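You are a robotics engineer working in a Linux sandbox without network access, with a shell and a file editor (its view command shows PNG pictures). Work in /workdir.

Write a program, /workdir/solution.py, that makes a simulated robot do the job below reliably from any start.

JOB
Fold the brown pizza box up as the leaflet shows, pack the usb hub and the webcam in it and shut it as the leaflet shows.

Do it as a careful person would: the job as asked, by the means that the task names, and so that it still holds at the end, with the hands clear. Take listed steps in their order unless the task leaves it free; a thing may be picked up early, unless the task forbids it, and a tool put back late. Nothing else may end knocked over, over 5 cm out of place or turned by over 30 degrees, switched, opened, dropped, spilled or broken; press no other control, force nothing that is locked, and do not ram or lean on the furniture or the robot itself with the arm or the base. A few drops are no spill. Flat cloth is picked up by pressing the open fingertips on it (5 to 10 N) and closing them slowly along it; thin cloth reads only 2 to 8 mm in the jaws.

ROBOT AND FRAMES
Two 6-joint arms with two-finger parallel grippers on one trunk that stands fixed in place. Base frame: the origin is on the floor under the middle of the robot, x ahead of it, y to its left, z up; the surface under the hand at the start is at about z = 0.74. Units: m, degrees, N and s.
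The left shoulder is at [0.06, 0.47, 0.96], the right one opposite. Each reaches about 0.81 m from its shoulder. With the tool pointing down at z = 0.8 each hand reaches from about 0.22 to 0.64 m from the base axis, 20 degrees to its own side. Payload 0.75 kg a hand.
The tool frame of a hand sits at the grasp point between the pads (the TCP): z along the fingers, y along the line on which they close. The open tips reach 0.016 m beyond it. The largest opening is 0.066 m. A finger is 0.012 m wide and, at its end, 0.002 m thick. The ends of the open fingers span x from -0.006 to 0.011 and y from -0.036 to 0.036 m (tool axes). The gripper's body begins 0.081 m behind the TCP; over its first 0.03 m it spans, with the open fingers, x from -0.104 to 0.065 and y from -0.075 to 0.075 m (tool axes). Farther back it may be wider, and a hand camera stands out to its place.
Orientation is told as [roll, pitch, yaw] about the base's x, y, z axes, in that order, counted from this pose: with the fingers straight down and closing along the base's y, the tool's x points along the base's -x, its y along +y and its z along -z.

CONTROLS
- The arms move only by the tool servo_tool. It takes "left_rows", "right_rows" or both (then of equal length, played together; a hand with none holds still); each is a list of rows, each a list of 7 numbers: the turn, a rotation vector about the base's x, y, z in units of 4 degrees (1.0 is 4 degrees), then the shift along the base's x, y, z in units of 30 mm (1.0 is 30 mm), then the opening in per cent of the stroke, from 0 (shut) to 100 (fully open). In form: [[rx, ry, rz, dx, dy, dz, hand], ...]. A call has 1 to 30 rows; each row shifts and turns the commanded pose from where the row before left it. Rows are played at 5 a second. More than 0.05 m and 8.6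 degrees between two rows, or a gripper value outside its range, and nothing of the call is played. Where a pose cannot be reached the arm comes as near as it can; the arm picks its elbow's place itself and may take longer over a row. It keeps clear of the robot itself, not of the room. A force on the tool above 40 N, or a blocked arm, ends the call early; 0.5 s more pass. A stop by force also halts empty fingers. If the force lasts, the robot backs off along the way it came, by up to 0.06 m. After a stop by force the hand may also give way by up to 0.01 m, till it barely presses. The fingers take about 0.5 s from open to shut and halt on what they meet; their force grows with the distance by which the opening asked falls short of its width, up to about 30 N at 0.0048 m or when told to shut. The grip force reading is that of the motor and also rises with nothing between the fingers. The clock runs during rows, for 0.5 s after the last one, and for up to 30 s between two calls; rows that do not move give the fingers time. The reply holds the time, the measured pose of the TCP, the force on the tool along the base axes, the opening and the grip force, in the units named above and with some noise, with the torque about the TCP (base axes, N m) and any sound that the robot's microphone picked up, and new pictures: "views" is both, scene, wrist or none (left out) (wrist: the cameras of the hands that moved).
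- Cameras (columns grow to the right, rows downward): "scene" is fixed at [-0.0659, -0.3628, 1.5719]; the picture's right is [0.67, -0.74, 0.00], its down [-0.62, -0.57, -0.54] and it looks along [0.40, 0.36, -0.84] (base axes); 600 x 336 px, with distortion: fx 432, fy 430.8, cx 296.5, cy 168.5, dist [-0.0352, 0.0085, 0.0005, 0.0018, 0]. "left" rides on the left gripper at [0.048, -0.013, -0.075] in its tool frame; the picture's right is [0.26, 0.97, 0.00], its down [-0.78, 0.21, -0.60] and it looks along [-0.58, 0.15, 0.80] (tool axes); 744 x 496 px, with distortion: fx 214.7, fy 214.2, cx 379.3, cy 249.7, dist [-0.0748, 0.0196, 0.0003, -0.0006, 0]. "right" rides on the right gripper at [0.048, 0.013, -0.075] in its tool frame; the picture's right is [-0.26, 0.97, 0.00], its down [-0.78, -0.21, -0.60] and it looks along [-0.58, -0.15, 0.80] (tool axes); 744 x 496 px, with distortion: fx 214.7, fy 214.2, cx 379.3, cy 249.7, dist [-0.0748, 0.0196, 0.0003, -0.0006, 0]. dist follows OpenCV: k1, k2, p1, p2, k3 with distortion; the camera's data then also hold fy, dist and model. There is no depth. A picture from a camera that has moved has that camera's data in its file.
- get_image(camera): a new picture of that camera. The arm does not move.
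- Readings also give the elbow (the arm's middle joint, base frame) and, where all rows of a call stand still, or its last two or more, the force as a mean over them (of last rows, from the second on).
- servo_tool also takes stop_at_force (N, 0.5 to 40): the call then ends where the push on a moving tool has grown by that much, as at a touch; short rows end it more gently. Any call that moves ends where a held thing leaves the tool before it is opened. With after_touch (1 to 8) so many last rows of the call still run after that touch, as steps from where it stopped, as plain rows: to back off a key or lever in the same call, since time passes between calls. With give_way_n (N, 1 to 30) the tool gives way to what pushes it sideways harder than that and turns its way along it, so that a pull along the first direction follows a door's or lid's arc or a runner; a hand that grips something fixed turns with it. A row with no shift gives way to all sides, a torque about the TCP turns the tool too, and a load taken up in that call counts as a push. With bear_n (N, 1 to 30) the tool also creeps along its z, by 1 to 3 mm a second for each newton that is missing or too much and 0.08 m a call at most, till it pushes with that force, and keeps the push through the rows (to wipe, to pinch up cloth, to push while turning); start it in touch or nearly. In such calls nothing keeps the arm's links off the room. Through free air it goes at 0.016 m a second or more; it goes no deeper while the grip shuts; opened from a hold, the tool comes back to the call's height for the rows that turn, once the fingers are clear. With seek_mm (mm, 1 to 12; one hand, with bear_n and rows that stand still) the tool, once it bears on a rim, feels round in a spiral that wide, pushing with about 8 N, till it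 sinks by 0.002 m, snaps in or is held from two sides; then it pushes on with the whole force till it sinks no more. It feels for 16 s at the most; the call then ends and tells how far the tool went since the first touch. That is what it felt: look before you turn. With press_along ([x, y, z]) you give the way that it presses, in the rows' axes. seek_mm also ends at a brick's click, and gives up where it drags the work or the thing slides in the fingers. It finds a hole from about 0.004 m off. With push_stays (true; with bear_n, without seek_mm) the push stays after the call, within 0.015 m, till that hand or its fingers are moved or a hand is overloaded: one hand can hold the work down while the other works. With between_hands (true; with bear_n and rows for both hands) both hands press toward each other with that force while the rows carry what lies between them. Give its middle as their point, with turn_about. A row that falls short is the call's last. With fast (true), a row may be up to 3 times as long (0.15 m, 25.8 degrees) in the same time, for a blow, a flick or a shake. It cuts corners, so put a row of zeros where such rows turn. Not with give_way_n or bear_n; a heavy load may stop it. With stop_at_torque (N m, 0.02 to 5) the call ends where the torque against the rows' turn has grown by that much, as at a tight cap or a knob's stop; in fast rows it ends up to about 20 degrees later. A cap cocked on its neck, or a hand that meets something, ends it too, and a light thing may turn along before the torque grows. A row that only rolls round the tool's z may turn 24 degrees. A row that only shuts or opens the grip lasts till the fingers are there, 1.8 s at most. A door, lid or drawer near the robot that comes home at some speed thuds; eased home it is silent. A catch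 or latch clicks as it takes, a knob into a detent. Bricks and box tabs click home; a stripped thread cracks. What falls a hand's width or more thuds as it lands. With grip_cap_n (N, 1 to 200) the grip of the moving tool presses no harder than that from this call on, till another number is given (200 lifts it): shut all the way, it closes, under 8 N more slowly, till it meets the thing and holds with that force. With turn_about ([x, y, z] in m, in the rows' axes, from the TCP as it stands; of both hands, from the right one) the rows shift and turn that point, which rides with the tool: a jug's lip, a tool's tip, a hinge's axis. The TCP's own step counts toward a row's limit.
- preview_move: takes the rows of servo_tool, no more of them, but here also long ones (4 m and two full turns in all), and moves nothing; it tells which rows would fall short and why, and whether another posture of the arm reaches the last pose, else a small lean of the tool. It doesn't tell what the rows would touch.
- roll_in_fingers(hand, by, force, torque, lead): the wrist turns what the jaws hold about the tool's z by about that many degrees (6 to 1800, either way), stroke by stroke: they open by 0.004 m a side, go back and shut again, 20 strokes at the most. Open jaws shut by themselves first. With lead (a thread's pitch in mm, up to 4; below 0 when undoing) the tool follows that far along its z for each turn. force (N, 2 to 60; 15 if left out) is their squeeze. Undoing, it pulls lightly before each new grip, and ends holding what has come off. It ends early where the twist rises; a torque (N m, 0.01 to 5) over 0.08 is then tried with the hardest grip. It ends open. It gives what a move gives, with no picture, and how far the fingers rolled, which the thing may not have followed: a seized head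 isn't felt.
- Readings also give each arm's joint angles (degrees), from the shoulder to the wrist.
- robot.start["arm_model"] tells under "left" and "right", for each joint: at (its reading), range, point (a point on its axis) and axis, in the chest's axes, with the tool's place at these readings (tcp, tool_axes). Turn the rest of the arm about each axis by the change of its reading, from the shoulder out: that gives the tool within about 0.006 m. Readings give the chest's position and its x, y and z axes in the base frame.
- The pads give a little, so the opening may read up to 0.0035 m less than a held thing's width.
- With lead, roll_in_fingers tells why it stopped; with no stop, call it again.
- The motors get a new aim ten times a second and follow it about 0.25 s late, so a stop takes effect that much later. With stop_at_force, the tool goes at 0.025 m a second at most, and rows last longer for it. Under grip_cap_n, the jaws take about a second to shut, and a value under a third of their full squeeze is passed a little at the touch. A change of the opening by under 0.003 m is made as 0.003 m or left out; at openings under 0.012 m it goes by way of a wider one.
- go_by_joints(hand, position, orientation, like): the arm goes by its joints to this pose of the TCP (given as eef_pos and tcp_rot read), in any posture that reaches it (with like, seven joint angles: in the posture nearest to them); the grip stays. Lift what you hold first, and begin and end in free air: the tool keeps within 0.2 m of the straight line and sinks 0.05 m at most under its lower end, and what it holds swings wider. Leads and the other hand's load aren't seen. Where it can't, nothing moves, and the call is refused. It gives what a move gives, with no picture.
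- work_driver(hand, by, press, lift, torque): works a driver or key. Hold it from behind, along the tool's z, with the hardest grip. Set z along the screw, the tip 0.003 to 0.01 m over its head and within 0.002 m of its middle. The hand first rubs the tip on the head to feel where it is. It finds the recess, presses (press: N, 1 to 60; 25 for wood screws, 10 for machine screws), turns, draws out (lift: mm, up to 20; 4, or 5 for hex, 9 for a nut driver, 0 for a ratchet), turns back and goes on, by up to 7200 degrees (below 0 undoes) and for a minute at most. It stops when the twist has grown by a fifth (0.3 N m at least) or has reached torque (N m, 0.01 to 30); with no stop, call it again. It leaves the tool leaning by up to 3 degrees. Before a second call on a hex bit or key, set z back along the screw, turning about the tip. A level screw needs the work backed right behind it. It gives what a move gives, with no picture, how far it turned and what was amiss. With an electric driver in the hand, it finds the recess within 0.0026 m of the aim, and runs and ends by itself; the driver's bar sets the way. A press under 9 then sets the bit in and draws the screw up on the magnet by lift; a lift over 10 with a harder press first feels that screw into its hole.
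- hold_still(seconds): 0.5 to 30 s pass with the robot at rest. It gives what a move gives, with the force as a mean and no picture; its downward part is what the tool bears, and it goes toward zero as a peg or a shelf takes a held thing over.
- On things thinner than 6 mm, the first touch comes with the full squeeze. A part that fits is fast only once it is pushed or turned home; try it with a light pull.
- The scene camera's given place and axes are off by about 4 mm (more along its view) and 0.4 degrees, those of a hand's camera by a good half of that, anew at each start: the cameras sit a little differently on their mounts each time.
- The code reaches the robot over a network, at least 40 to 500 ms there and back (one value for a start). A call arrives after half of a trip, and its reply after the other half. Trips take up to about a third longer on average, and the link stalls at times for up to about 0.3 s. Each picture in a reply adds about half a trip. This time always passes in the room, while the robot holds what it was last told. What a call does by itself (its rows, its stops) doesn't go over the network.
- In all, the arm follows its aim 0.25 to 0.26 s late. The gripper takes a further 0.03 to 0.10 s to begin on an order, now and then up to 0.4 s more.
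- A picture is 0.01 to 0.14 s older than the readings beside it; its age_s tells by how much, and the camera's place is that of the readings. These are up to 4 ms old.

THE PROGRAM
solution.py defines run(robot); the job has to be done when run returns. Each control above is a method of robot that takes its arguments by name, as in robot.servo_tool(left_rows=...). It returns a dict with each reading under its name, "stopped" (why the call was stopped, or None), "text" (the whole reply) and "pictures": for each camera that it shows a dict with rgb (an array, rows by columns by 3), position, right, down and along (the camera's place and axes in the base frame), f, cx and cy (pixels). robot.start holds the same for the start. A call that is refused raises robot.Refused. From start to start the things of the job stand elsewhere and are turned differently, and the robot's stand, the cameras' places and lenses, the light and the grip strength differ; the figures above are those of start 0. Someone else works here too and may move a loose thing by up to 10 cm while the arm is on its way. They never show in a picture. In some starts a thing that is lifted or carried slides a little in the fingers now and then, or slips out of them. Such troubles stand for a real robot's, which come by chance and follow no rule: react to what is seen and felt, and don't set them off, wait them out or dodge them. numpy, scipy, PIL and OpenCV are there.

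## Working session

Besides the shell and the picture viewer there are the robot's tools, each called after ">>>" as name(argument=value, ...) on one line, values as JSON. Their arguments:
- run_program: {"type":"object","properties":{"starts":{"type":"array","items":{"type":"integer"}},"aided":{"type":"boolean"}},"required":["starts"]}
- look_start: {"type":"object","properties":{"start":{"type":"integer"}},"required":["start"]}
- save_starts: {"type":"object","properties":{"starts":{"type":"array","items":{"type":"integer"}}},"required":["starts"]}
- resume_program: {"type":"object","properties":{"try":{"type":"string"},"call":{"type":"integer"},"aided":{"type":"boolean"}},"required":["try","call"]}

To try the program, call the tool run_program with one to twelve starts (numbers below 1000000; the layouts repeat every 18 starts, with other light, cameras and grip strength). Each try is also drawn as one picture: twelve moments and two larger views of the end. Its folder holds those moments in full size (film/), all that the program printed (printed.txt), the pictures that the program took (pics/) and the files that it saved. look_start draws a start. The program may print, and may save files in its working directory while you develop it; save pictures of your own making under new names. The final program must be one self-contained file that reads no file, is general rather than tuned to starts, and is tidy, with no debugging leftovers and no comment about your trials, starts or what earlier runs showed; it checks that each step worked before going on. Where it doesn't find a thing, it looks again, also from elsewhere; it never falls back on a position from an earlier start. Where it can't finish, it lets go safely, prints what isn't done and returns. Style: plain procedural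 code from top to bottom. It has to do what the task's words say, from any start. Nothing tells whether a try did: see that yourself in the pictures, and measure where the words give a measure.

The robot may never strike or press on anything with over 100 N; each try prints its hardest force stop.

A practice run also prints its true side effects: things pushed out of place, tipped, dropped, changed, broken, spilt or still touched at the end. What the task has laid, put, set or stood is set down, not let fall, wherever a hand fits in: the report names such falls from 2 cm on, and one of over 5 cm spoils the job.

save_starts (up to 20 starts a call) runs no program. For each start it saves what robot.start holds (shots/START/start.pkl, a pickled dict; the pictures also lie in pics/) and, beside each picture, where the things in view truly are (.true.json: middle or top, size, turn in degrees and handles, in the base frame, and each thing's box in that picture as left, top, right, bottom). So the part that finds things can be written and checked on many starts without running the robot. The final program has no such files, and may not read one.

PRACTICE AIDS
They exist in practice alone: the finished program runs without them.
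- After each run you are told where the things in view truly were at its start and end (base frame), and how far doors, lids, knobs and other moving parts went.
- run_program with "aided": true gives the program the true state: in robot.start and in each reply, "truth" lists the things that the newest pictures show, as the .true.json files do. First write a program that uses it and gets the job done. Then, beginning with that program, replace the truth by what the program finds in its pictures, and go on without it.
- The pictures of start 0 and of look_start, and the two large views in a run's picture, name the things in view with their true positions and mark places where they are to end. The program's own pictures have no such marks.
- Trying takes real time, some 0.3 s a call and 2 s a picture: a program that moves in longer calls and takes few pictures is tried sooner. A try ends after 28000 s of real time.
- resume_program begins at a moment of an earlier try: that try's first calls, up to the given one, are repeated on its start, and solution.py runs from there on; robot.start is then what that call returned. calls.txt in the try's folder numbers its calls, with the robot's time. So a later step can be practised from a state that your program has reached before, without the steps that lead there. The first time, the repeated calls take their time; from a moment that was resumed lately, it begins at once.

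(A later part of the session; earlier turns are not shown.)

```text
truly, parts that move: brown pizza box left front ear turns from 90 (shut) to 0 (open) degrees: -0 at the start, -58.9 to 160.2 on the way, 90 at the end; brown pizza box inner wall turns from 90 (shut) to 0 (open) degrees: -0 at the start, -0 to 110.3 on the way, 97.6 at the end; brown pizza box wall top turns from 90 (shut) to 0 (open) degrees: -0 at the start, -0.2 to 98.1 on the way, 81.5 at the end; brown pizza box front wall turns from 90 (shut) to 0 (open) degrees: -0 at the start, -0.3 to 90.5 on the way, 89.5 at the end; brown pizza box left side turns from 90 (shut) to 0 (open) degrees: -0 at the start, -0 to 154.8 on the way, 90.9 at the end; brown pizza box left back ear turns from 90 (shut) to 0 (open) degrees: 0 at the start, -58.9 to 168 on the way, 89.9 at the end; brown pizza box back wall turns from 90 (shut) to 0 (open) degrees: -0 at the start, -0.3 to 90.6 on the way, 87.5 at the end; brown pizza box right front ear turns from 90 (shut) to 0 (open) degrees: -0 at the start, -69.6 to 163.2 on the way, 89.6 at the end
The box is folded, packed and shut.

start 138: the program ran to its end; ended at 842 s after 230 calls; force stops 0; side effects: none; picture: runs/094_start138/film.png
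truly, at the start (base frame, m): brown pizza box middle [0.358, 0.087, 0.741], turned -5.0 degrees; usb hub middle [0.35, -0.286, 0.748], turned -26.0 degrees; brown pizza box inside top [0.358, 0.088, 0.743], turned -5.0 degrees; webcam middle [0.286, -0.18, 0.749], turned -42.0 degrees; hard disk middle [0.405, -0.398, 0.789], turned -90.0 degrees; brown pizza box left side middle [0.251, 0.096, 0.741], turned to -0.0 degrees (shut 90.0, open 0.0); brown pizza box front wall middle [0.349, -0.02, 0.741], turned to -0.0 degrees (shut 90.0, open 0.0); brown pizza box back wall middle [0.368, 0.194, 0.741], turned to -0.0 degrees (shut 90.0, open 0.0); brown pizza box right side middle [0.465, 0.077, 0.741], turned to -0.0 degrees (shut 90.0, open 0.0); brown pizza box wall top middle [0.346, -0.049, 0.741], turned to -0.0 degrees (shut 90.0, open 0.0); hard disk middle [0.405, -0.442, 0.789], turned -90.0 degrees; brown pizza box left front ear middle [0.242, -0.011, 0.741], turned to -0.0 degrees (shut 90.0, open 0.0); brown pizza box left back ear middle [0.261, 0.202, 0.741], turned to 0.0 degrees (shut 90.0, open 0.0); brown pizza box right front ear middle [0.455, -0.03, 0.741], turned to -0.0 degrees (shut 90.0, open 0.0); brown pizza box inner wall middle [0.344, -0.077, 0.741], turned to -0.0 degrees (shut 90.0, open 0.0); brown pizza box right back ear middle [0.474, 0.184, 0.741], turned to 0.0 degrees (shut 90.0, open 0.0)
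truly, at the end (base frame, m): brown pizza box inside top [0.357, 0.046, 0.743], turned -1.0 degrees; hard disk middle [0.405, -0.398, 0.789], turned -90.0 degrees; memory module middle [0.288, -0.398, 0.769], turned -90.0 degrees; hard disk middle [0.405, -0.442, 0.789], turned -90.0 degrees; brown pizza box wall top middle [0.356, -0.034, 0.793], turned to 83.1 degrees (shut 90.0, open 0.0); wireless card middle [0.225, -0.42, 0.77], turned -90.0 degrees; memory module middle [0.288, -0.442, 0.769], turned -90.0 degrees; slotted holder middle [0.337, -0.42, 0.754], turned -90.0 degrees; brown pizza box front wall middle [0.356, -0.037, 0.767], turned to 89.5 degrees (shut 90.0, open 0.0); brown pizza box left front ear middle [0.304, -0.033, 0.767], turned to 89.6 degrees (shut 90.0, open 0.0); brown pizza box inner wall middle [0.356, -0.03, 0.768], turned to 96.1 degrees (shut 90.0, open 0.0); brown pizza box lid flap middle [0.356, -0.026, 0.771], turned to 87.2 degrees (shut 90.0, open 0.0); brown pizza box lid middle [0.357, 0.052, 0.792], turned to 92.5 degrees (shut 90.0, open 0.0); brown pizza box left lid wing middle [0.28, 0.049, 0.773], turned to 91.7 degrees (shut 90.0, open 0.0); brown pizza box left side middle [0.275, 0.045, 0.767], turned to 89.7 degrees (shut 90.0, open 0.0); brown pizza box right side middle [0.438, 0.044, 0.767], turned to 89.6 degrees (shut 90.0, open 0.0)
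truly, parts that move: brown pizza box left side turns from 90 (shut) to 0 (open) degrees: -0 at the start, -0 to 147.3 on the way, 89.7 at the end; brown pizza box front wall turns from 90 (shut) to 0 (open) degrees: -0 at the start, -0.2 to 90.5 on the way, 89.5 at the end; brown pizza box back wall turns from 90 (shut) to 0 (open) degrees: -0 at the start, -0.5 to 90.6 on the way, 87.6 at the end; brown pizza box right side turns from 90 (shut) to 0 (open) degrees: -0 at the start, -0 to 149.4 on the way, 89.6 at the end; brown pizza box wall top turns from 90 (shut) to 0 (open) degrees: -0 at the start, -0 to 97.8 on the way, 83.1 at the end; brown pizza box left front ear turns from 90 (shut) to 0 (open) degrees: -0 at the start, -30.2 to 161.1 on the way, 89.6 at the end; brown pizza box left back ear turns from 90 (shut) to 0 (open) degrees: 0 at the start, -30.2 to 167.5 on the way, 90.5 at the end; brown pizza box right front ear turns from 90 (shut) to 0 (open) degrees: -0 at the start, -39.5 to 160.2 on the way, 89.6 at the end
The box is folded, packed and shut.

start 139: the program ran to its end; ended at 814 s after 248 calls; force stops 0; side effects: none; picture: runs/094_start139/film.png
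truly, at the start (base frame, m): brown pizza box middle [0.385, 0.1, 0.741], turned -16.0 degrees; usb hub middle [0.546, -0.163, 0.748], turned 32.0 degrees; brown pizza box inside top [0.385, 0.102, 0.743], turned -16.0 degrees; webcam middle [0.409, -0.135, 0.749], turned -159.0 degrees; brown pizza box left side middle [0.282, 0.129, 0.741], turned to -0.0 degrees (shut 90.0, open 0.0); brown pizza box front wall middle [0.356, -0.003, 0.741], turned to -0.0 degrees (shut 90.0, open 0.0); brown pizza box left front ear middle [0.253, 0.025, 0.741], turned to -0.0 degrees (shut 90.0, open 0.0); brown pizza box back wall middle [0.414, 0.203, 0.741], turned to -0.0 degrees (shut 90.0, open 0.0); brown pizza box left back ear middle [0.31, 0.232, 0.741], turned to 0.0 degrees (shut 90.0, open 0.0); brown pizza box wall top middle [0.348, -0.031, 0.741], turned to -0.0 degrees (shut 90.0, open 0.0); brown pizza box inner wall middle [0.341, -0.058, 0.741], turned to -0.0 degrees (shut 90.0, open 0.0); brown pizza box right side middle [0.488, 0.071, 0.741], turned to -0.0 degrees (shut 90.0, open 0.0); memory module middle [0.338, -0.348, 0.769], turned -90.0 degrees; brown pizza box right front ear middle [0.459, -0.032, 0.741], turned to -0.0 degrees (shut 90.0, open 0.0); brown pizza box right back ear middle [0.516, 0.174, 0.741], turned to 0.0 degrees (shut 90.0, open 0.0); hard disk middle [0.455, -0.348, 0.789], turned -90.0 degrees
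truly, at the end (base frame, m): brown pizza box inside top [0.357, 0.049, 0.743], turned -1.0 degrees; memory module middle [0.338, -0.348, 0.769], turned -90.0 degrees; wireless card middle [0.275, -0.37, 0.77], turned -90.0 degrees; hard disk middle [0.455, -0.348, 0.789], turned -90.0 degrees; memory module middle [0.338, -0.392, 0.769], turned -90.0 degrees; slotted holder middle [0.387, -0.37, 0.754], turned -90.0 degrees; hard disk middle [0.455, -0.392, 0.789], turned -90.0 degrees; brown pizza box wall top middle [0.355, -0.032, 0.793], turned to 81.6 degrees (shut 90.0, open 0.0); brown pizza box front wall middle [0.355, -0.035, 0.767], turned to 89.5 degrees (shut 90.0, open 0.0); brown pizza box left front ear middle [0.303, -0.031, 0.767], turned to 89.6 degrees (shut 90.0, open 0.0); brown pizza box inner wall middle [0.355, -0.028, 0.768], turned to 97.5 degrees (shut 90.0, open 0.0); brown pizza box lid flap middle [0.355, -0.023, 0.773], turned to 87.6 degrees (shut 90.0, open 0.0); heat sink middle [0.267, -0.49, 0.753], turned -90.0 degrees; brown pizza box lid middle [0.357, 0.054, 0.793], turned to 92.1 degrees (shut 90.0, open 0.0); brown pizza box left lid wing middle [0.28, 0.052, 0.773], turned to 91.5 degrees (shut 90.0, open 0.0); brown pizza box left side middle [0.275, 0.048, 0.767], turned to 89.6 degrees (shut 90.0, open 0.0)
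truly, parts that move: brown pizza box left side turns from 90 (shut) to 0 (open) degrees: -0 at the start, -0 to 151.1 on the way, 89.6 at the end; brown pizza box front wall turns from 90 (shut) to 0 (open) degrees: -0 at the start, -0.2 to 90.5 on the way, 89.5 at the end; brown pizza box left front ear turns from 90 (shut) to 0 (open) degrees: -0 at the start, -46 to 162.4 on the way, 89.6 at the end; brown pizza box back wall turns from 90 (shut) to 0 (open) degrees: -0 at the start, -0.5 to 90.6 on the way, 87.5 at the end; brown pizza box left back ear turns from 90 (shut) to 0 (open) degrees: 0 at the start, -45.9 to 164 on the way, 89.8 at the end; brown pizza box wall top turns from 90 (shut) to 0 (open) degrees: -0 at the start, -0.2 to 97.8 on the way, 81.6 at the end; brown pizza box inner wall turns from 90 (shut) to 0 (open) degrees: -0 at the start, -0 to 111.1 on the way, 97.5 at the end; brown pizza box right side turns from 90 (shut) to 0 (open) degrees: -0 at the start, -0 to 158.3 on the way, 90.1 at the end
The box is folded, packed and shut.

start 140: the program ran to its end; ended at 772 s after 230 calls; force stops 0; side effects: none; picture: runs/094_start140/film.png
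truly, at the start (base frame, m): brown pizza box middle [0.44, 0.017, 0.741], turned 12.0 degrees; usb hub middle [0.568, -0.232, 0.748], turned -82.0 degrees; brown pizza box inside top [0.44, 0.019, 0.743], turned 12.0 degrees; webcam middle [0.344, -0.219, 0.749], turned 72.0 degrees; hard disk middle [0.505, -0.348, 0.789], turned -90.0 degrees; memory module middle [0.388, -0.348, 0.769], turned -90.0 degrees; hard disk middle [0.505, -0.392, 0.789], turned -90.0 degrees; memory module middle [0.388, -0.392, 0.769], turned -90.0 degrees; slotted holder middle [0.437, -0.37, 0.754], turned -90.0 degrees; wireless card middle [0.325, -0.37, 0.77], turned -90.0 degrees; brown pizza box inner wall middle [0.475, -0.144, 0.741], turned to -0.0 degrees (shut 90.0, open 0.0); brown pizza box wall top middle [0.469, -0.116, 0.741], turned to -0.0 degrees (shut 90.0, open 0.0); brown pizza box left front ear middle [0.358, -0.11, 0.741], turned to -0.0 degrees (shut 90.0, open 0.0); brown pizza box left back ear middle [0.313, 0.099, 0.741], turned to 0.0 degrees (shut 90.0, open 0.0); brown pizza box front wall middle [0.463, -0.088, 0.741], turned to -0.0 degrees (shut 90.0, open 0.0); brown pizza box back wall middle [0.418, 0.122, 0.741], turned to -0.0 degrees (shut 90.0, open 0.0)
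truly, at the end (base frame, m): brown pizza box inside top [0.358, 0.045, 0.743], turned 0.0 degrees; wireless card middle [0.325, -0.37, 0.77], turned -90.0 degrees; memory module middle [0.388, -0.348, 0.769], turned -90.0 degrees; memory module middle [0.388, -0.392, 0.769], turned -90.0 degrees; hard disk middle [0.505, -0.348, 0.789], turned -90.0 degrees; brown pizza box wall top middle [0.358, -0.035, 0.793], turned to 81.7 degrees (shut 90.0, open 0.0); slotted holder middle [0.437, -0.37, 0.754], turned -90.0 degrees; brown pizza box front wall middle [0.358, -0.038, 0.767], turned to 89.5 degrees (shut 90.0, open 0.0); brown pizza box left front ear middle [0.306, -0.035, 0.767], turned to 89.6 degrees (shut 90.0, open 0.0); hard disk middle [0.505, -0.392, 0.789], turned -90.0 degrees; brown pizza box inner wall middle [0.358, -0.031, 0.768], turned to 97.4 degrees (shut 90.0, open 0.0); brown pizza box lid flap middle [0.358, -0.027, 0.771], turned to 87.2 degrees (shut 90.0, open 0.0); heat sink middle [0.317, -0.49, 0.753], turned -90.0 degrees; brown pizza box lid middle [0.358, 0.051, 0.792], turned to 92.5 degrees (shut 90.0, open 0.0); brown pizza box left lid wing middle [0.281, 0.047, 0.773], turned to 91.5 degrees (shut 90.0, open 0.0); brown pizza box left side middle [0.276, 0.043, 0.767], turned to 89.7 degrees (shut 90.0, open 0.0)
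truly, parts that move: brown pizza box inner wall turns from 90 (shut) to 0 (open) degrees: -0 at the start, -0 to 110.6 on the way, 97.4 at the end; brown pizza box wall top turns from 90 (shut) to 0 (open) degrees: -0 at the start, -0.2 to 98.1 on the way, 81.7 at the end; brown pizza box left front ear turns from 90 (shut) to 0 (open) degrees: -0 at the start, -39.9 to 161.6 on the way, 89.6 at the end; brown pizza box left back ear turns from 90 (shut) to 0 (open) degrees: 0 at the start, -39.9 to 166.4 on the way, 90.4 at the end; brown pizza box front wall turns from 90 (shut) to 0 (open) degrees: -0 at the start, -0.2 to 90.6 on the way, 89.5 at the end; brown pizza box back wall turns from 90 (shut) to 0 (open) degrees: -0 at the start, -0.2 to 90.6 on the way, 87.6 at the end; brown pizza box left side turns from 90 (shut) to 0 (open) degrees: -0 at the start, -0 to 149.5 on the way, 89.7 at the end; brown pizza box left lid wing turns from 90 (shut) to 0 (open) degrees: 0 at the start, 0 to 153.2 on the way, 91.5 at the end
The box is folded, packed and shut.

start 141: the program ran to its end; ended at 828 s after 247 calls; force stops 0; side effects: none; picture: runs/094_start141/film.png
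truly, at the start (base frame, m): brown pizza box middle [0.298, 0.111, 0.741], turned -8.0 degrees; usb hub middle [0.57, -0.162, 0.748], turned 179.0 degrees; brown pizza box inside top [0.299, 0.113, 0.743], turned -8.0 degrees; webcam middle [0.474, -0.075, 0.749], turned -55.0 degrees; brown pizza box right back ear middle [0.42, 0.201, 0.741], turned to 0.0 degrees (shut 90.0, open 0.0); brown pizza box inner wall middle [0.274, -0.052, 0.741], turned to -0.0 degrees (shut 90.0, open 0.0); brown pizza box back wall middle [0.314, 0.217, 0.741], turned to -0.0 degrees (shut 90.0, open 0.0); brown pizza box wall top middle [0.278, -0.024, 0.741], turned to -0.0 degrees (shut 90.0, open 0.0); brown pizza box right front ear middle [0.388, -0.011, 0.741], turned to -0.0 degrees (shut 90.0, open 0.0); brown pizza box right side middle [0.404, 0.095, 0.741], turned to -0.0 degrees (shut 90.0, open 0.0); brown pizza box front wall middle [0.282, 0.005, 0.741], turned to -0.0 degrees (shut 90.0, open 0.0); brown pizza box right lid wing middle [0.425, 0.307, 0.741], turned to 0.0 degrees (shut 90.0, open 0.0); brown pizza box lid middle [0.329, 0.318, 0.741], turned to 0.0 degrees (shut 90.0, open 0.0); memory module middle [0.338, -0.298, 0.769], turned -90.0 degrees; brown pizza box left back ear middle [0.208, 0.232, 0.741], turned to 0.0 degrees (shut 90.0, open 0.0); hard disk middle [0.455, -0.298, 0.789], turned -90.0 degrees
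truly, at the end (base frame, m): brown pizza box inside top [0.355, 0.054, 0.743], turned 1.0 degrees; memory module middle [0.338, -0.298, 0.769], turned -90.0 degrees; wireless card middle [0.275, -0.32, 0.77], turned -90.0 degrees; memory module middle [0.338, -0.342, 0.769], turned -90.0 degrees; hard disk middle [0.455, -0.298, 0.789], turned -90.0 degrees; slotted holder middle [0.387, -0.32, 0.754], turned -90.0 degrees; hard disk middle [0.455, -0.342, 0.789], turned -90.0 degrees; brown pizza box wall top middle [0.356, -0.026, 0.793], turned to 81.9 degrees (shut 90.0, open 0.0); brown pizza box left front ear middle [0.303, -0.026, 0.767], turned to 89.6 degrees (shut 90.0, open 0.0); brown pizza box front wall middle [0.356, -0.029, 0.767], turned to 89.5 degrees (shut 90.0, open 0.0); heat sink middle [0.267, -0.44, 0.753], turned -90.0 degrees; brown pizza box inner wall middle [0.356, -0.022, 0.768], turned to 97.2 degrees (shut 90.0, open 0.0); brown pizza box lid flap middle [0.356, -0.017, 0.766], turned to 85.4 degrees (shut 90.0, open 0.0); brown pizza box lid middle [0.355, 0.06, 0.79], turned to 94.4 degrees (shut 90.0, open 0.0); cooling fan middle [0.265, -0.512, 0.746], turned -90.0 degrees; brown pizza box left side middle [0.273, 0.052, 0.767], turned to 89.7 degrees (shut 90.0, open 0.0)
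truly, parts that move: brown pizza box right back ear turns from 90 (shut) to 0 (open) degrees: 0 at the start, -52.7 to 160.5 on the way, 90.2 at the end; brown pizza box inner wall turns from 90 (shut) to 0 (open) degrees: -0 at the start, -0.1 to 110.4 on the way, 97.2 at the end; brown pizza box back wall turns from 90 (shut) to 0 (open) degrees: -0 at the start, -0.3 to 90.6 on the way, 87.7 at the end; brown pizza box wall top turns from 90 (shut) to 0 (open) degrees: -0 at the start, -0 to 98.1 on the way, 81.9 at the end; brown pizza box right front ear turns from 90 (shut) to 0 (open) degrees: -0 at the start, -52.7 to 160.7 on the way, 89.6 at the end; brown pizza box right side turns from 90 (shut) to 0 (open) degrees: -0 at the start, -0 to 153 on the way, 90 at the end; brown pizza box front wall turns from 90 (shut) to 0 (open) degrees: -0 at the start, -0.2 to 90.5 on the way, 89.5 at the end; brown pizza box right lid wing turns from 90 (shut) to 0 (open) degrees: 0 at the start, 0 to 153.9 on the way, 92 at the end
The box is folded, packed and shut.

start 142: the program ran to its end; ended at 829 s after 266 calls; force stops 0; side effects: none; picture: runs/094_start142/film.png
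truly, at the start (base frame, m): brown pizza box middle [0.366, 0.171, 0.741], turned -14.0 degrees; usb hub middle [0.323, -0.109, 0.748], turned 130.0 degrees; brown pizza box inside top [0.367, 0.173, 0.743], turned -14.0 degrees; webcam middle [0.442, -0.08, 0.749], turned -71.0 degrees; brown pizza box right side middle [0.47, 0.146, 0.741], turned to -0.0 degrees (shut 90.0, open 0.0); brown pizza box back wall middle [0.392, 0.276, 0.741], turned to -0.0 degrees (shut 90.0, open 0.0); brown pizza box front wall middle [0.341, 0.067, 0.741], turned to -0.0 degrees (shut 90.0, open 0.0); brown pizza box left side middle [0.262, 0.197, 0.741], turned to -0.0 degrees (shut 90.0, open 0.0); brown pizza box right back ear middle [0.496, 0.25, 0.741], turned to 0.0 degrees (shut 90.0, open 0.0); brown pizza box wall top middle [0.334, 0.039, 0.741], turned to -0.0 degrees (shut 90.0, open 0.0); brown pizza box right front ear middle [0.445, 0.042, 0.741], turned to -0.0 degrees (shut 90.0, open 0.0); brown pizza box left back ear middle [0.288, 0.3, 0.741], turned to 0.0 degrees (shut 90.0, open 0.0); brown pizza box inner wall middle [0.327, 0.011, 0.741], turned to 0.0 degrees (shut 90.0, open 0.0); brown pizza box left front ear middle [0.237, 0.092, 0.741], turned to -0.0 degrees (shut 90.0, open 0.0); memory module middle [0.338, -0.248, 0.769], turned -90.0 degrees; hard disk middle [0.455, -0.248, 0.789], turned -90.0 degrees
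truly, at the end (base frame, m): brown pizza box inside top [0.351, 0.052, 0.743], turned 0.0 degrees; memory module middle [0.338, -0.248, 0.769], turned -90.0 degrees; wireless card middle [0.275, -0.27, 0.77], turned -90.0 degrees; memory module middle [0.338, -0.292, 0.769], turned -90.0 degrees; hard disk middle [0.455, -0.248, 0.789], turned -90.0 degrees; hard disk middle [0.455, -0.292, 0.789], turned -90.0 degrees; slotted holder middle [0.387, -0.27, 0.754], turned -90.0 degrees; heat sink middle [0.267, -0.39, 0.753], turned -90.0 degrees; brown pizza box wall top middle [0.352, -0.028, 0.793], turned to 81.8 degrees (shut 90.0, open 0.0); brown pizza box front wall middle [0.352, -0.031, 0.767], turned to 89.5 degrees (shut 90.0, open 0.0); brown pizza box left front ear middle [0.299, -0.028, 0.767], turned to 89.6 degrees (shut 90.0, open 0.0); brown pizza box inner wall middle [0.352, -0.024, 0.768], turned to 97.3 degrees (shut 90.0, open 0.0); brown pizza box lid flap middle [0.352, -0.02, 0.765], turned to 85.2 degrees (shut 90.0, open 0.0); cooling fan middle [0.265, -0.462, 0.746], turned -90.0 degrees; server case middle [0.43, -0.47, 0.757], turned -90.0 degrees; brown pizza box lid middle [0.351, 0.057, 0.789], turned to 94.6 degrees (shut 90.0, open 0.0)
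truly, parts that move: brown pizza box right side turns from 90 (shut) to 0 (open) degrees: -0 at the start, -0 to 150.3 on the way, 89.7 at the end; brown pizza box back wall turns from 90 (shut) to 0 (open) degrees: -0 at the start, -0.4 to 90.6 on the way, 87.7 at the end; brown pizza box front wall turns from 90 (shut) to 0 (open) degrees: -0 at the start, -0.3 to 90.5 on the way, 89.5 at the end; brown pizza box left side turns from 90 (shut) to 0 (open) degrees: -0 at the start, -0 to 154.3 on the way, 89.7 at the end; brown pizza box right back ear turns from 90 (shut) to 0 (open) degrees: 0 at the start, -42.8 to 162.5 on the way, 89.7 at the end; brown pizza box wall top turns from 90 (shut) to 0 (open) degrees: -0 at the start, -0.1 to 97.7 on the way, 81.8 at the end; brown pizza box right front ear turns from 90 (shut) to 0 (open) degrees: -0 at the start, -42.8 to 161.2 on the way, 89.6 at the end; brown pizza box left back ear turns from 90 (shut) to 0 (open) degrees: 0 at the start, -57.3 to 164.8 on the way, 89.6 at the end
The box is folded, packed and shut.

start 143: the program ran to its end; ended at 849 s after 255 calls; force stops 0; side effects: none; picture: runs/094_start143/film.png
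truly, at the start (base frame, m): brown pizza box middle [0.442, 0.238, 0.741], turned 12.0 degrees; usb hub middle [0.47, -0.063, 0.748], turned -67.0 degrees; brown pizza box inside top [0.442, 0.24, 0.743], turned 12.0 degrees; webcam middle [0.289, -0.14, 0.749], turned 91.0 degrees; brown pizza box back wall middle [0.419, 0.343, 0.741], turned to -0.0 degrees (shut 90.0, open 0.0); brown pizza box left back ear middle [0.315, 0.32, 0.741], turned to 0.0 degrees (shut 90.0, open 0.0); brown pizza box left side middle [0.337, 0.215, 0.741], turned to -0.0 degrees (shut 90.0, open 0.0); brown pizza box lid middle [0.397, 0.443, 0.741], turned to 0.0 degrees (shut 90.0, open 0.0); brown pizza box left lid wing middle [0.302, 0.425, 0.741], turned to 0.0 degrees (shut 90.0, open 0.0); brown pizza box right back ear middle [0.524, 0.365, 0.741], turned to 0.0 degrees (shut 90.0, open 0.0); brown pizza box right side middle [0.547, 0.261, 0.741], turned to -0.0 degrees (shut 90.0, open 0.0); brown pizza box front wall middle [0.465, 0.133, 0.741], turned to -0.0 degrees (shut 90.0, open 0.0); brown pizza box left front ear middle [0.361, 0.11, 0.741], turned to -0.0 degrees (shut 90.0, open 0.0); brown pizza box right lid wing middle [0.491, 0.466, 0.741], turned to 0.0 degrees (shut 90.0, open 0.0); brown pizza box wall top middle [0.471, 0.105, 0.741], turned to -0.0 degrees (shut 90.0, open 0.0); brown pizza box lid flap middle [0.377, 0.538, 0.741], turned to 0.0 degrees (shut 90.0, open 0.0)
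truly, at the end (base frame, m): brown pizza box inside top [0.354, 0.049, 0.743], turned 1.0 degrees; wireless card middle [0.325, -0.27, 0.77], turned -90.0 degrees; memory module middle [0.388, -0.248, 0.769], turned -90.0 degrees; memory module middle [0.388, -0.292, 0.769], turned -90.0 degrees; slotted holder middle [0.437, -0.27, 0.754], turned -90.0 degrees; hard disk middle [0.505, -0.248, 0.789], turned -90.0 degrees; hard disk middle [0.505, -0.292, 0.789], turned -90.0 degrees; heat sink middle [0.317, -0.39, 0.753], turned -90.0 degrees; brown pizza box wall top middle [0.355, -0.031, 0.793], turned to 90.3 degrees (shut 90.0, open 0.0); brown pizza box front wall middle [0.355, -0.035, 0.767], turned to 89.4 degrees (shut 90.0, open 0.0); brown pizza box left front ear middle [0.303, -0.032, 0.767], turned to 89.6 degrees (shut 90.0, open 0.0); brown pizza box lid flap middle [0.355, -0.023, 0.772], turned to 87.6 degrees (shut 90.0, open 0.0); brown pizza box inner wall middle [0.355, -0.028, 0.767], turned to 88.9 degrees (shut 90.0, open 0.0); cooling fan middle [0.315, -0.462, 0.746], turned -90.0 degrees; brown pizza box lid middle [0.354, 0.054, 0.793], turned to 92.0 degrees (shut 90.0, open 0.0); server case middle [0.48, -0.47, 0.757], turned -90.0 degrees
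truly, parts that move: brown pizza box back wall turns from 90 (shut) to 0 (open) degrees: -0 at the start, -0.5 to 90.6 on the way, 87.6 at the end; brown pizza box left back ear turns from 90 (shut) to 0 (open) degrees: 0 at the start, -57.8 to 163.7 on the way, 90.6 at the end; brown pizza box left side turns from 90 (shut) to 0 (open) degrees: -0 at the start, -0 to 154.4 on the way, 89.6 at the end; brown pizza box lid turns from 90 (shut) to 0 (open) degrees: 0 at the start, -0.3 to 92 on the way, 92 at the end; brown pizza box left lid wing turns from 90 (shut) to 0 (open) degrees: 0 at the start, -0.4 to 155.3 on the way, 92.4 at the end; brown pizza box right back ear turns from 90 (shut) to 0 (open) degrees: 0 at the start, -59.4 to 161.4 on the way, 90.6 at the end; brown pizza box right side turns from 90 (shut) to 0 (open) degrees: -0 at the start, -0 to 155 on the way, 89.6 at the end; brown pizza box front wall turns from 90 (shut) to 0 (open) degrees: -0 at the start, -0.2 to 90.5 on the way, 89.4 at the end
The box is folded, packed and shut.

start 147: the program ran to its end; ended at 785 s after 244 calls; force stops 0; side effects: none; picture: runs/094_start147/film.png
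truly, at the start (base frame, m): brown pizza box middle [0.389, 0.125, 0.741], turned -10.0 degrees; usb hub middle [0.444, -0.16, 0.748], turned 149.0 degrees; brown pizza box inside top [0.39, 0.126, 0.743], turned -10.0 degrees; webcam middle [0.245, -0.113, 0.749], turned 78.0 degrees; brown pizza box inner wall middle [0.36, -0.037, 0.741], turned to -0.0 degrees (shut 90.0, open 0.0); brown pizza box wall top middle [0.365, -0.009, 0.741], turned to -0.0 degrees (shut 90.0, open 0.0); brown pizza box front wall middle [0.37, 0.019, 0.741], turned to -0.0 degrees (shut 90.0, open 0.0); brown pizza box left front ear middle [0.265, 0.038, 0.741], turned to -0.0 degrees (shut 90.0, open 0.0); brown pizza box left side middle [0.284, 0.144, 0.741], turned to -0.0 degrees (shut 90.0, open 0.0); brown pizza box right front ear middle [0.475, 0.0, 0.741], turned to -0.0 degrees (shut 90.0, open 0.0); memory module middle [0.338, -0.298, 0.769], turned -90.0 degrees; brown pizza box left back ear middle [0.303, 0.249, 0.741], turned to 0.0 degrees (shut 90.0, open 0.0); hard disk middle [0.455, -0.298, 0.789], turned -90.0 degrees; brown pizza box back wall middle [0.409, 0.23, 0.741], turned to -0.0 degrees (shut 90.0, open 0.0); wireless card middle [0.275, -0.32, 0.77], turned -90.0 degrees; memory module middle [0.338, -0.342, 0.769], turned -90.0 degrees
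truly, at the end (base frame, m): brown pizza box inside top [0.35, 0.045, 0.743], turned 0.0 degrees; memory module middle [0.338, -0.298, 0.769], turned -90.0 degrees; wireless card middle [0.275, -0.32, 0.77], turned -90.0 degrees; memory module middle [0.338, -0.342, 0.769], turned -90.0 degrees; hard disk middle [0.455, -0.298, 0.789], turned -90.0 degrees; slotted holder middle [0.387, -0.32, 0.754], turned -90.0 degrees; hard disk middle [0.455, -0.342, 0.789], turned -90.0 degrees; brown pizza box wall top middle [0.35, -0.035, 0.793], turned to 81.4 degrees (shut 90.0, open 0.0); brown pizza box front wall middle [0.35, -0.038, 0.767], turned to 89.5 degrees (shut 90.0, open 0.0); brown pizza box inner wall middle [0.35, -0.031, 0.768], turned to 97.7 degrees (shut 90.0, open 0.0); brown pizza box lid flap middle [0.35, -0.027, 0.773], turned to 87.7 degrees (shut 90.0, open 0.0); heat sink middle [0.267, -0.44, 0.753], turned -90.0 degrees; brown pizza box lid middle [0.35, 0.051, 0.793], turned to 91.9 degrees (shut 90.0, open 0.0); brown pizza box left lid wing middle [0.274, 0.047, 0.774], turned to 91.2 degrees (shut 90.0, open 0.0); cooling fan middle [0.265, -0.512, 0.746], turned -90.0 degrees; brown pizza box left side middle [0.269, 0.044, 0.767], turned to 89.7 degrees (shut 90.0, open 0.0)
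truly, parts that move: brown pizza box inner wall turns from 90 (shut) to 0 (open) degrees: -0 at the start, -0 to 111 on the way, 97.7 at the end; brown pizza box wall top turns from 90 (shut) to 0 (open) degrees: -0 at the start, -0.1 to 98.2 on the way, 81.4 at the end; brown pizza box front wall turns from 90 (shut) to 0 (open) degrees: -0 at the start, -0.3 to 90.5 on the way, 89.5 at the end; brown pizza box left front ear turns from 90 (shut) to 0 (open) degrees: -0 at the start, -38.2 to 162.3 on the way, 90.1 at the end; brown pizza box left side turns from 90 (shut) to 0 (open) degrees: -0 at the start, -0 to 149.1 on the way, 89.7 at the end; brown pizza box right front ear turns from 90 (shut) to 0 (open) degrees: -0 at the start, -68.3 to 159.7 on the way, 89.6 at the end; brown pizza box left back ear turns from 90 (shut) to 0 (open) degrees: 0 at the start, -38.1 to 166 on the way, 89.8 at the end; brown pizza box back wall turns from 90 (shut) to 0 (open) degrees: -0 at the start, -0.2 to 90.6 on the way, 87.5 at the end
The box is folded, packed and shut.

start 150: the program ran to its end; ended at 761 s after 229 calls; force stops 0; side effects: none; picture: runs/094_start150/film.png
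truly, at the start (base frame, m): brown pizza box middle [0.241, 0.088, 0.741], turned 1.0 degrees; usb hub middle [0.447, -0.237, 0.748], turned 4.0 degrees; brown pizza box inside top [0.241, 0.09, 0.743], turned 1.0 degrees; webcam middle [0.288, -0.167, 0.749], turned -172.0 degrees; brown pizza box right side middle [0.348, 0.091, 0.741], turned to -0.0 degrees (shut 90.0, open 0.0); brown pizza box right back ear middle [0.346, 0.197, 0.741], turned to 0.0 degrees (shut 90.0, open 0.0); brown pizza box back wall middle [0.239, 0.195, 0.741], turned to -0.0 degrees (shut 90.0, open 0.0); brown pizza box right front ear middle [0.351, -0.017, 0.741], turned to -0.0 degrees (shut 90.0, open 0.0); brown pizza box right lid wing middle [0.333, 0.303, 0.741], turned to 0.0 degrees (shut 90.0, open 0.0); brown pizza box inner wall middle [0.245, -0.076, 0.741], turned to -0.0 degrees (shut 90.0, open 0.0); brown pizza box front wall middle [0.244, -0.019, 0.741], turned to -0.0 degrees (shut 90.0, open 0.0); brown pizza box wall top middle [0.244, -0.048, 0.741], turned to -0.0 degrees (shut 90.0, open 0.0); brown pizza box lid middle [0.237, 0.297, 0.741], turned to 0.0 degrees (shut 90.0, open 0.0); hard disk middle [0.405, -0.348, 0.789], turned -90.0 degrees; memory module middle [0.288, -0.348, 0.769], turned -90.0 degrees; wireless card middle [0.225, -0.37, 0.77], turned -90.0 degrees
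truly, at the end (base frame, m): brown pizza box inside top [0.351, 0.047, 0.743], turned -1.0 degrees; hard disk middle [0.405, -0.348, 0.789], turned -90.0 degrees; memory module middle [0.288, -0.348, 0.769], turned -90.0 degrees; hard disk middle [0.405, -0.392, 0.789], turned -90.0 degrees; memory module middle [0.288, -0.392, 0.769], turned -90.0 degrees; wireless card middle [0.225, -0.37, 0.77], turned -90.0 degrees; slotted holder middle [0.337, -0.37, 0.754], turned -90.0 degrees; brown pizza box wall top middle [0.35, -0.034, 0.793], turned to 82.5 degrees (shut 90.0, open 0.0); brown pizza box front wall middle [0.349, -0.037, 0.767], turned to 89.5 degrees (shut 90.0, open 0.0); brown pizza box inner wall middle [0.35, -0.03, 0.768], turned to 96.6 degrees (shut 90.0, open 0.0); brown pizza box lid flap middle [0.35, -0.025, 0.772], turned to 87.5 degrees (shut 90.0, open 0.0); heat sink middle [0.217, -0.49, 0.753], turned -90.0 degrees; brown pizza box lid middle [0.351, 0.052, 0.793], turned to 92.2 degrees (shut 90.0, open 0.0); brown pizza box left lid wing middle [0.275, 0.05, 0.773], turned to 91.2 degrees (shut 90.0, open 0.0); brown pizza box left side middle [0.269, 0.046, 0.767], turned to 89.8 degrees (shut 90.0, open 0.0); brown pizza box right side middle [0.433, 0.043, 0.767], turned to 89.6 degrees (shut 90.0, open 0.0)
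truly, parts that move: brown pizza box right side turns from 90 (shut) to 0 (open) degrees: -0 at the start, -0 to 147 on the way, 89.6 at the end; brown pizza box right back ear turns from 90 (shut) to 0 (open) degrees: 0 at the start, -28.2 to 166.4 on the way, 90.3 at the end; brown pizza box back wall turns from 90 (shut) to 0 (open) degrees: -0 at the start, -0.7 to 90.6 on the way, 87.6 at the end; brown pizza box right front ear turns from 90 (shut) to 0 (open) degrees: -0 at the start, -28.3 to 158.6 on the way, 89.6 at the end; brown pizza box right lid wing turns from 90 (shut) to 0 (open) degrees: 0 at the start, 0 to 154.2 on the way, 92.1 at the end; brown pizza box inner wall turns from 90 (shut) to 0 (open) degrees: -0 at the start, -0.3 to 107.9 on the way, 96.6 at the end; brown pizza box front wall turns from 90 (shut) to 0 (open) degrees: -0 at the start, -0.2 to 90.5 on the way, 89.5 at the end; brown pizza box wall top turns from 90 (shut) to 0 (open) degrees: -0 at the start, -0 to 98.2 on the way, 82.5 at the end
The box is folded, packed and shut.

start 151: the program ran to its end; ended at 893 s after 269 calls; force stops 0; side effects: none; picture: runs/094_start151/film.png
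truly, at the start (base frame, m): brown pizza box middle [0.31, 0.145, 0.741], turned 29.0 degrees; usb hub middle [0.27, -0.124, 0.748], turned -162.0 degrees; brown pizza box inside top [0.309, 0.147, 0.743], turned 29.0 degrees; webcam middle [0.385, -0.093, 0.749], turned -155.0 degrees; brown pizza box right back ear middle [0.352, 0.291, 0.741], turned to 0.0 degrees (shut 90.0, open 0.0); brown pizza box right side middle [0.404, 0.198, 0.741], turned to -0.0 degrees (shut 90.0, open 0.0); brown pizza box inner wall middle [0.39, 0.002, 0.741], turned to -0.0 degrees (shut 90.0, open 0.0); brown pizza box back wall middle [0.258, 0.239, 0.741], turned to -0.0 degrees (shut 90.0, open 0.0); brown pizza box wall top middle [0.376, 0.026, 0.741], turned to -0.0 degrees (shut 90.0, open 0.0); brown pizza box left front ear middle [0.269, -0.001, 0.741], turned to -0.0 degrees (shut 90.0, open 0.0); brown pizza box front wall middle [0.362, 0.052, 0.741], turned to -0.0 degrees (shut 90.0, open 0.0); brown pizza box right lid wing middle [0.291, 0.378, 0.741], turned to 0.0 degrees (shut 90.0, open 0.0); brown pizza box right front ear middle [0.456, 0.104, 0.741], turned to -0.0 degrees (shut 90.0, open 0.0); brown pizza box lid middle [0.208, 0.328, 0.741], turned to -0.0 degrees (shut 90.0, open 0.0); leaflet middle [0.647, 0.238, 0.873], turned -91.0 degrees; memory module middle [0.338, -0.298, 0.769], turned -90.0 degrees
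truly, at the end (base frame, m): brown pizza box inside top [0.364, 0.056, 0.743], turned -1.0 degrees; memory module middle [0.338, -0.298, 0.769], turned -90.0 degrees; wireless card middle [0.275, -0.32, 0.77], turned -90.0 degrees; memory module middle [0.338, -0.342, 0.769], turned -90.0 degrees; hard disk middle [0.455, -0.298, 0.789], turned -90.0 degrees; hard disk middle [0.455, -0.342, 0.789], turned -90.0 degrees; slotted holder middle [0.388, -0.32, 0.754], turned -90.0 degrees; brown pizza box wall top middle [0.363, -0.024, 0.793], turned to 82.5 degrees (shut 90.0, open 0.0); brown pizza box front wall middle [0.363, -0.027, 0.767], turned to 89.5 degrees (shut 90.0, open 0.0); brown pizza box left front ear middle [0.311, -0.023, 0.767], turned to 89.6 degrees (shut 90.0, open 0.0); brown pizza box inner wall middle [0.363, -0.02, 0.768], turned to 96.6 degrees (shut 90.0, open 0.0); heat sink middle [0.267, -0.44, 0.753], turned -90.0 degrees; brown pizza box lid flap middle [0.363, -0.016, 0.766], turned to 85.6 degrees (shut 90.0, open 0.0); brown pizza box lid middle [0.364, 0.062, 0.79], turned to 94.2 degrees (shut 90.0, open 0.0); cooling fan middle [0.265, -0.512, 0.746], turned -90.0 degrees; brown pizza box left side middle [0.283, 0.056, 0.767], turned to 90.3 degrees (shut 90.0, open 0.0)
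truly, parts that move: brown pizza box right back ear turns from 90 (shut) to 0 (open) degrees: 0 at the start, -37.3 to 163.8 on the way, 89.9 at the end; brown pizza box right side turns from 90 (shut) to 0 (open) degrees: -0 at the start, -0 to 148.9 on the way, 89.7 at the end; brown pizza box inner wall turns from 90 (shut) to 0 (open) degrees: -0 at the start, -0 to 110 on the way, 96.6 at the end; brown pizza box back wall turns from 90 (shut) to 0 (open) degrees: -0 at the start, -0.4 to 90.6 on the way, 87.7 at the end; brown pizza box wall top turns from 90 (shut) to 0 (open) degrees: -0 at the start, -0.2 to 98.4 on the way, 82.5 at the end; brown pizza box left front ear turns from 90 (shut) to 0 (open) degrees: -0 at the start, -56.8 to 161.9 on the way, 89.6 at the end; brown pizza box front wall turns from 90 (shut) to 0 (open) degrees: -0 at the start, -0.2 to 90.5 on the way, 89.5 at the end; brown pizza box right lid wing turns from 90 (shut) to 0 (open) degrees: 0 at the start, -0.3 to 153.1 on the way, 91.3 at the end
The box is folded, packed and shut.
```

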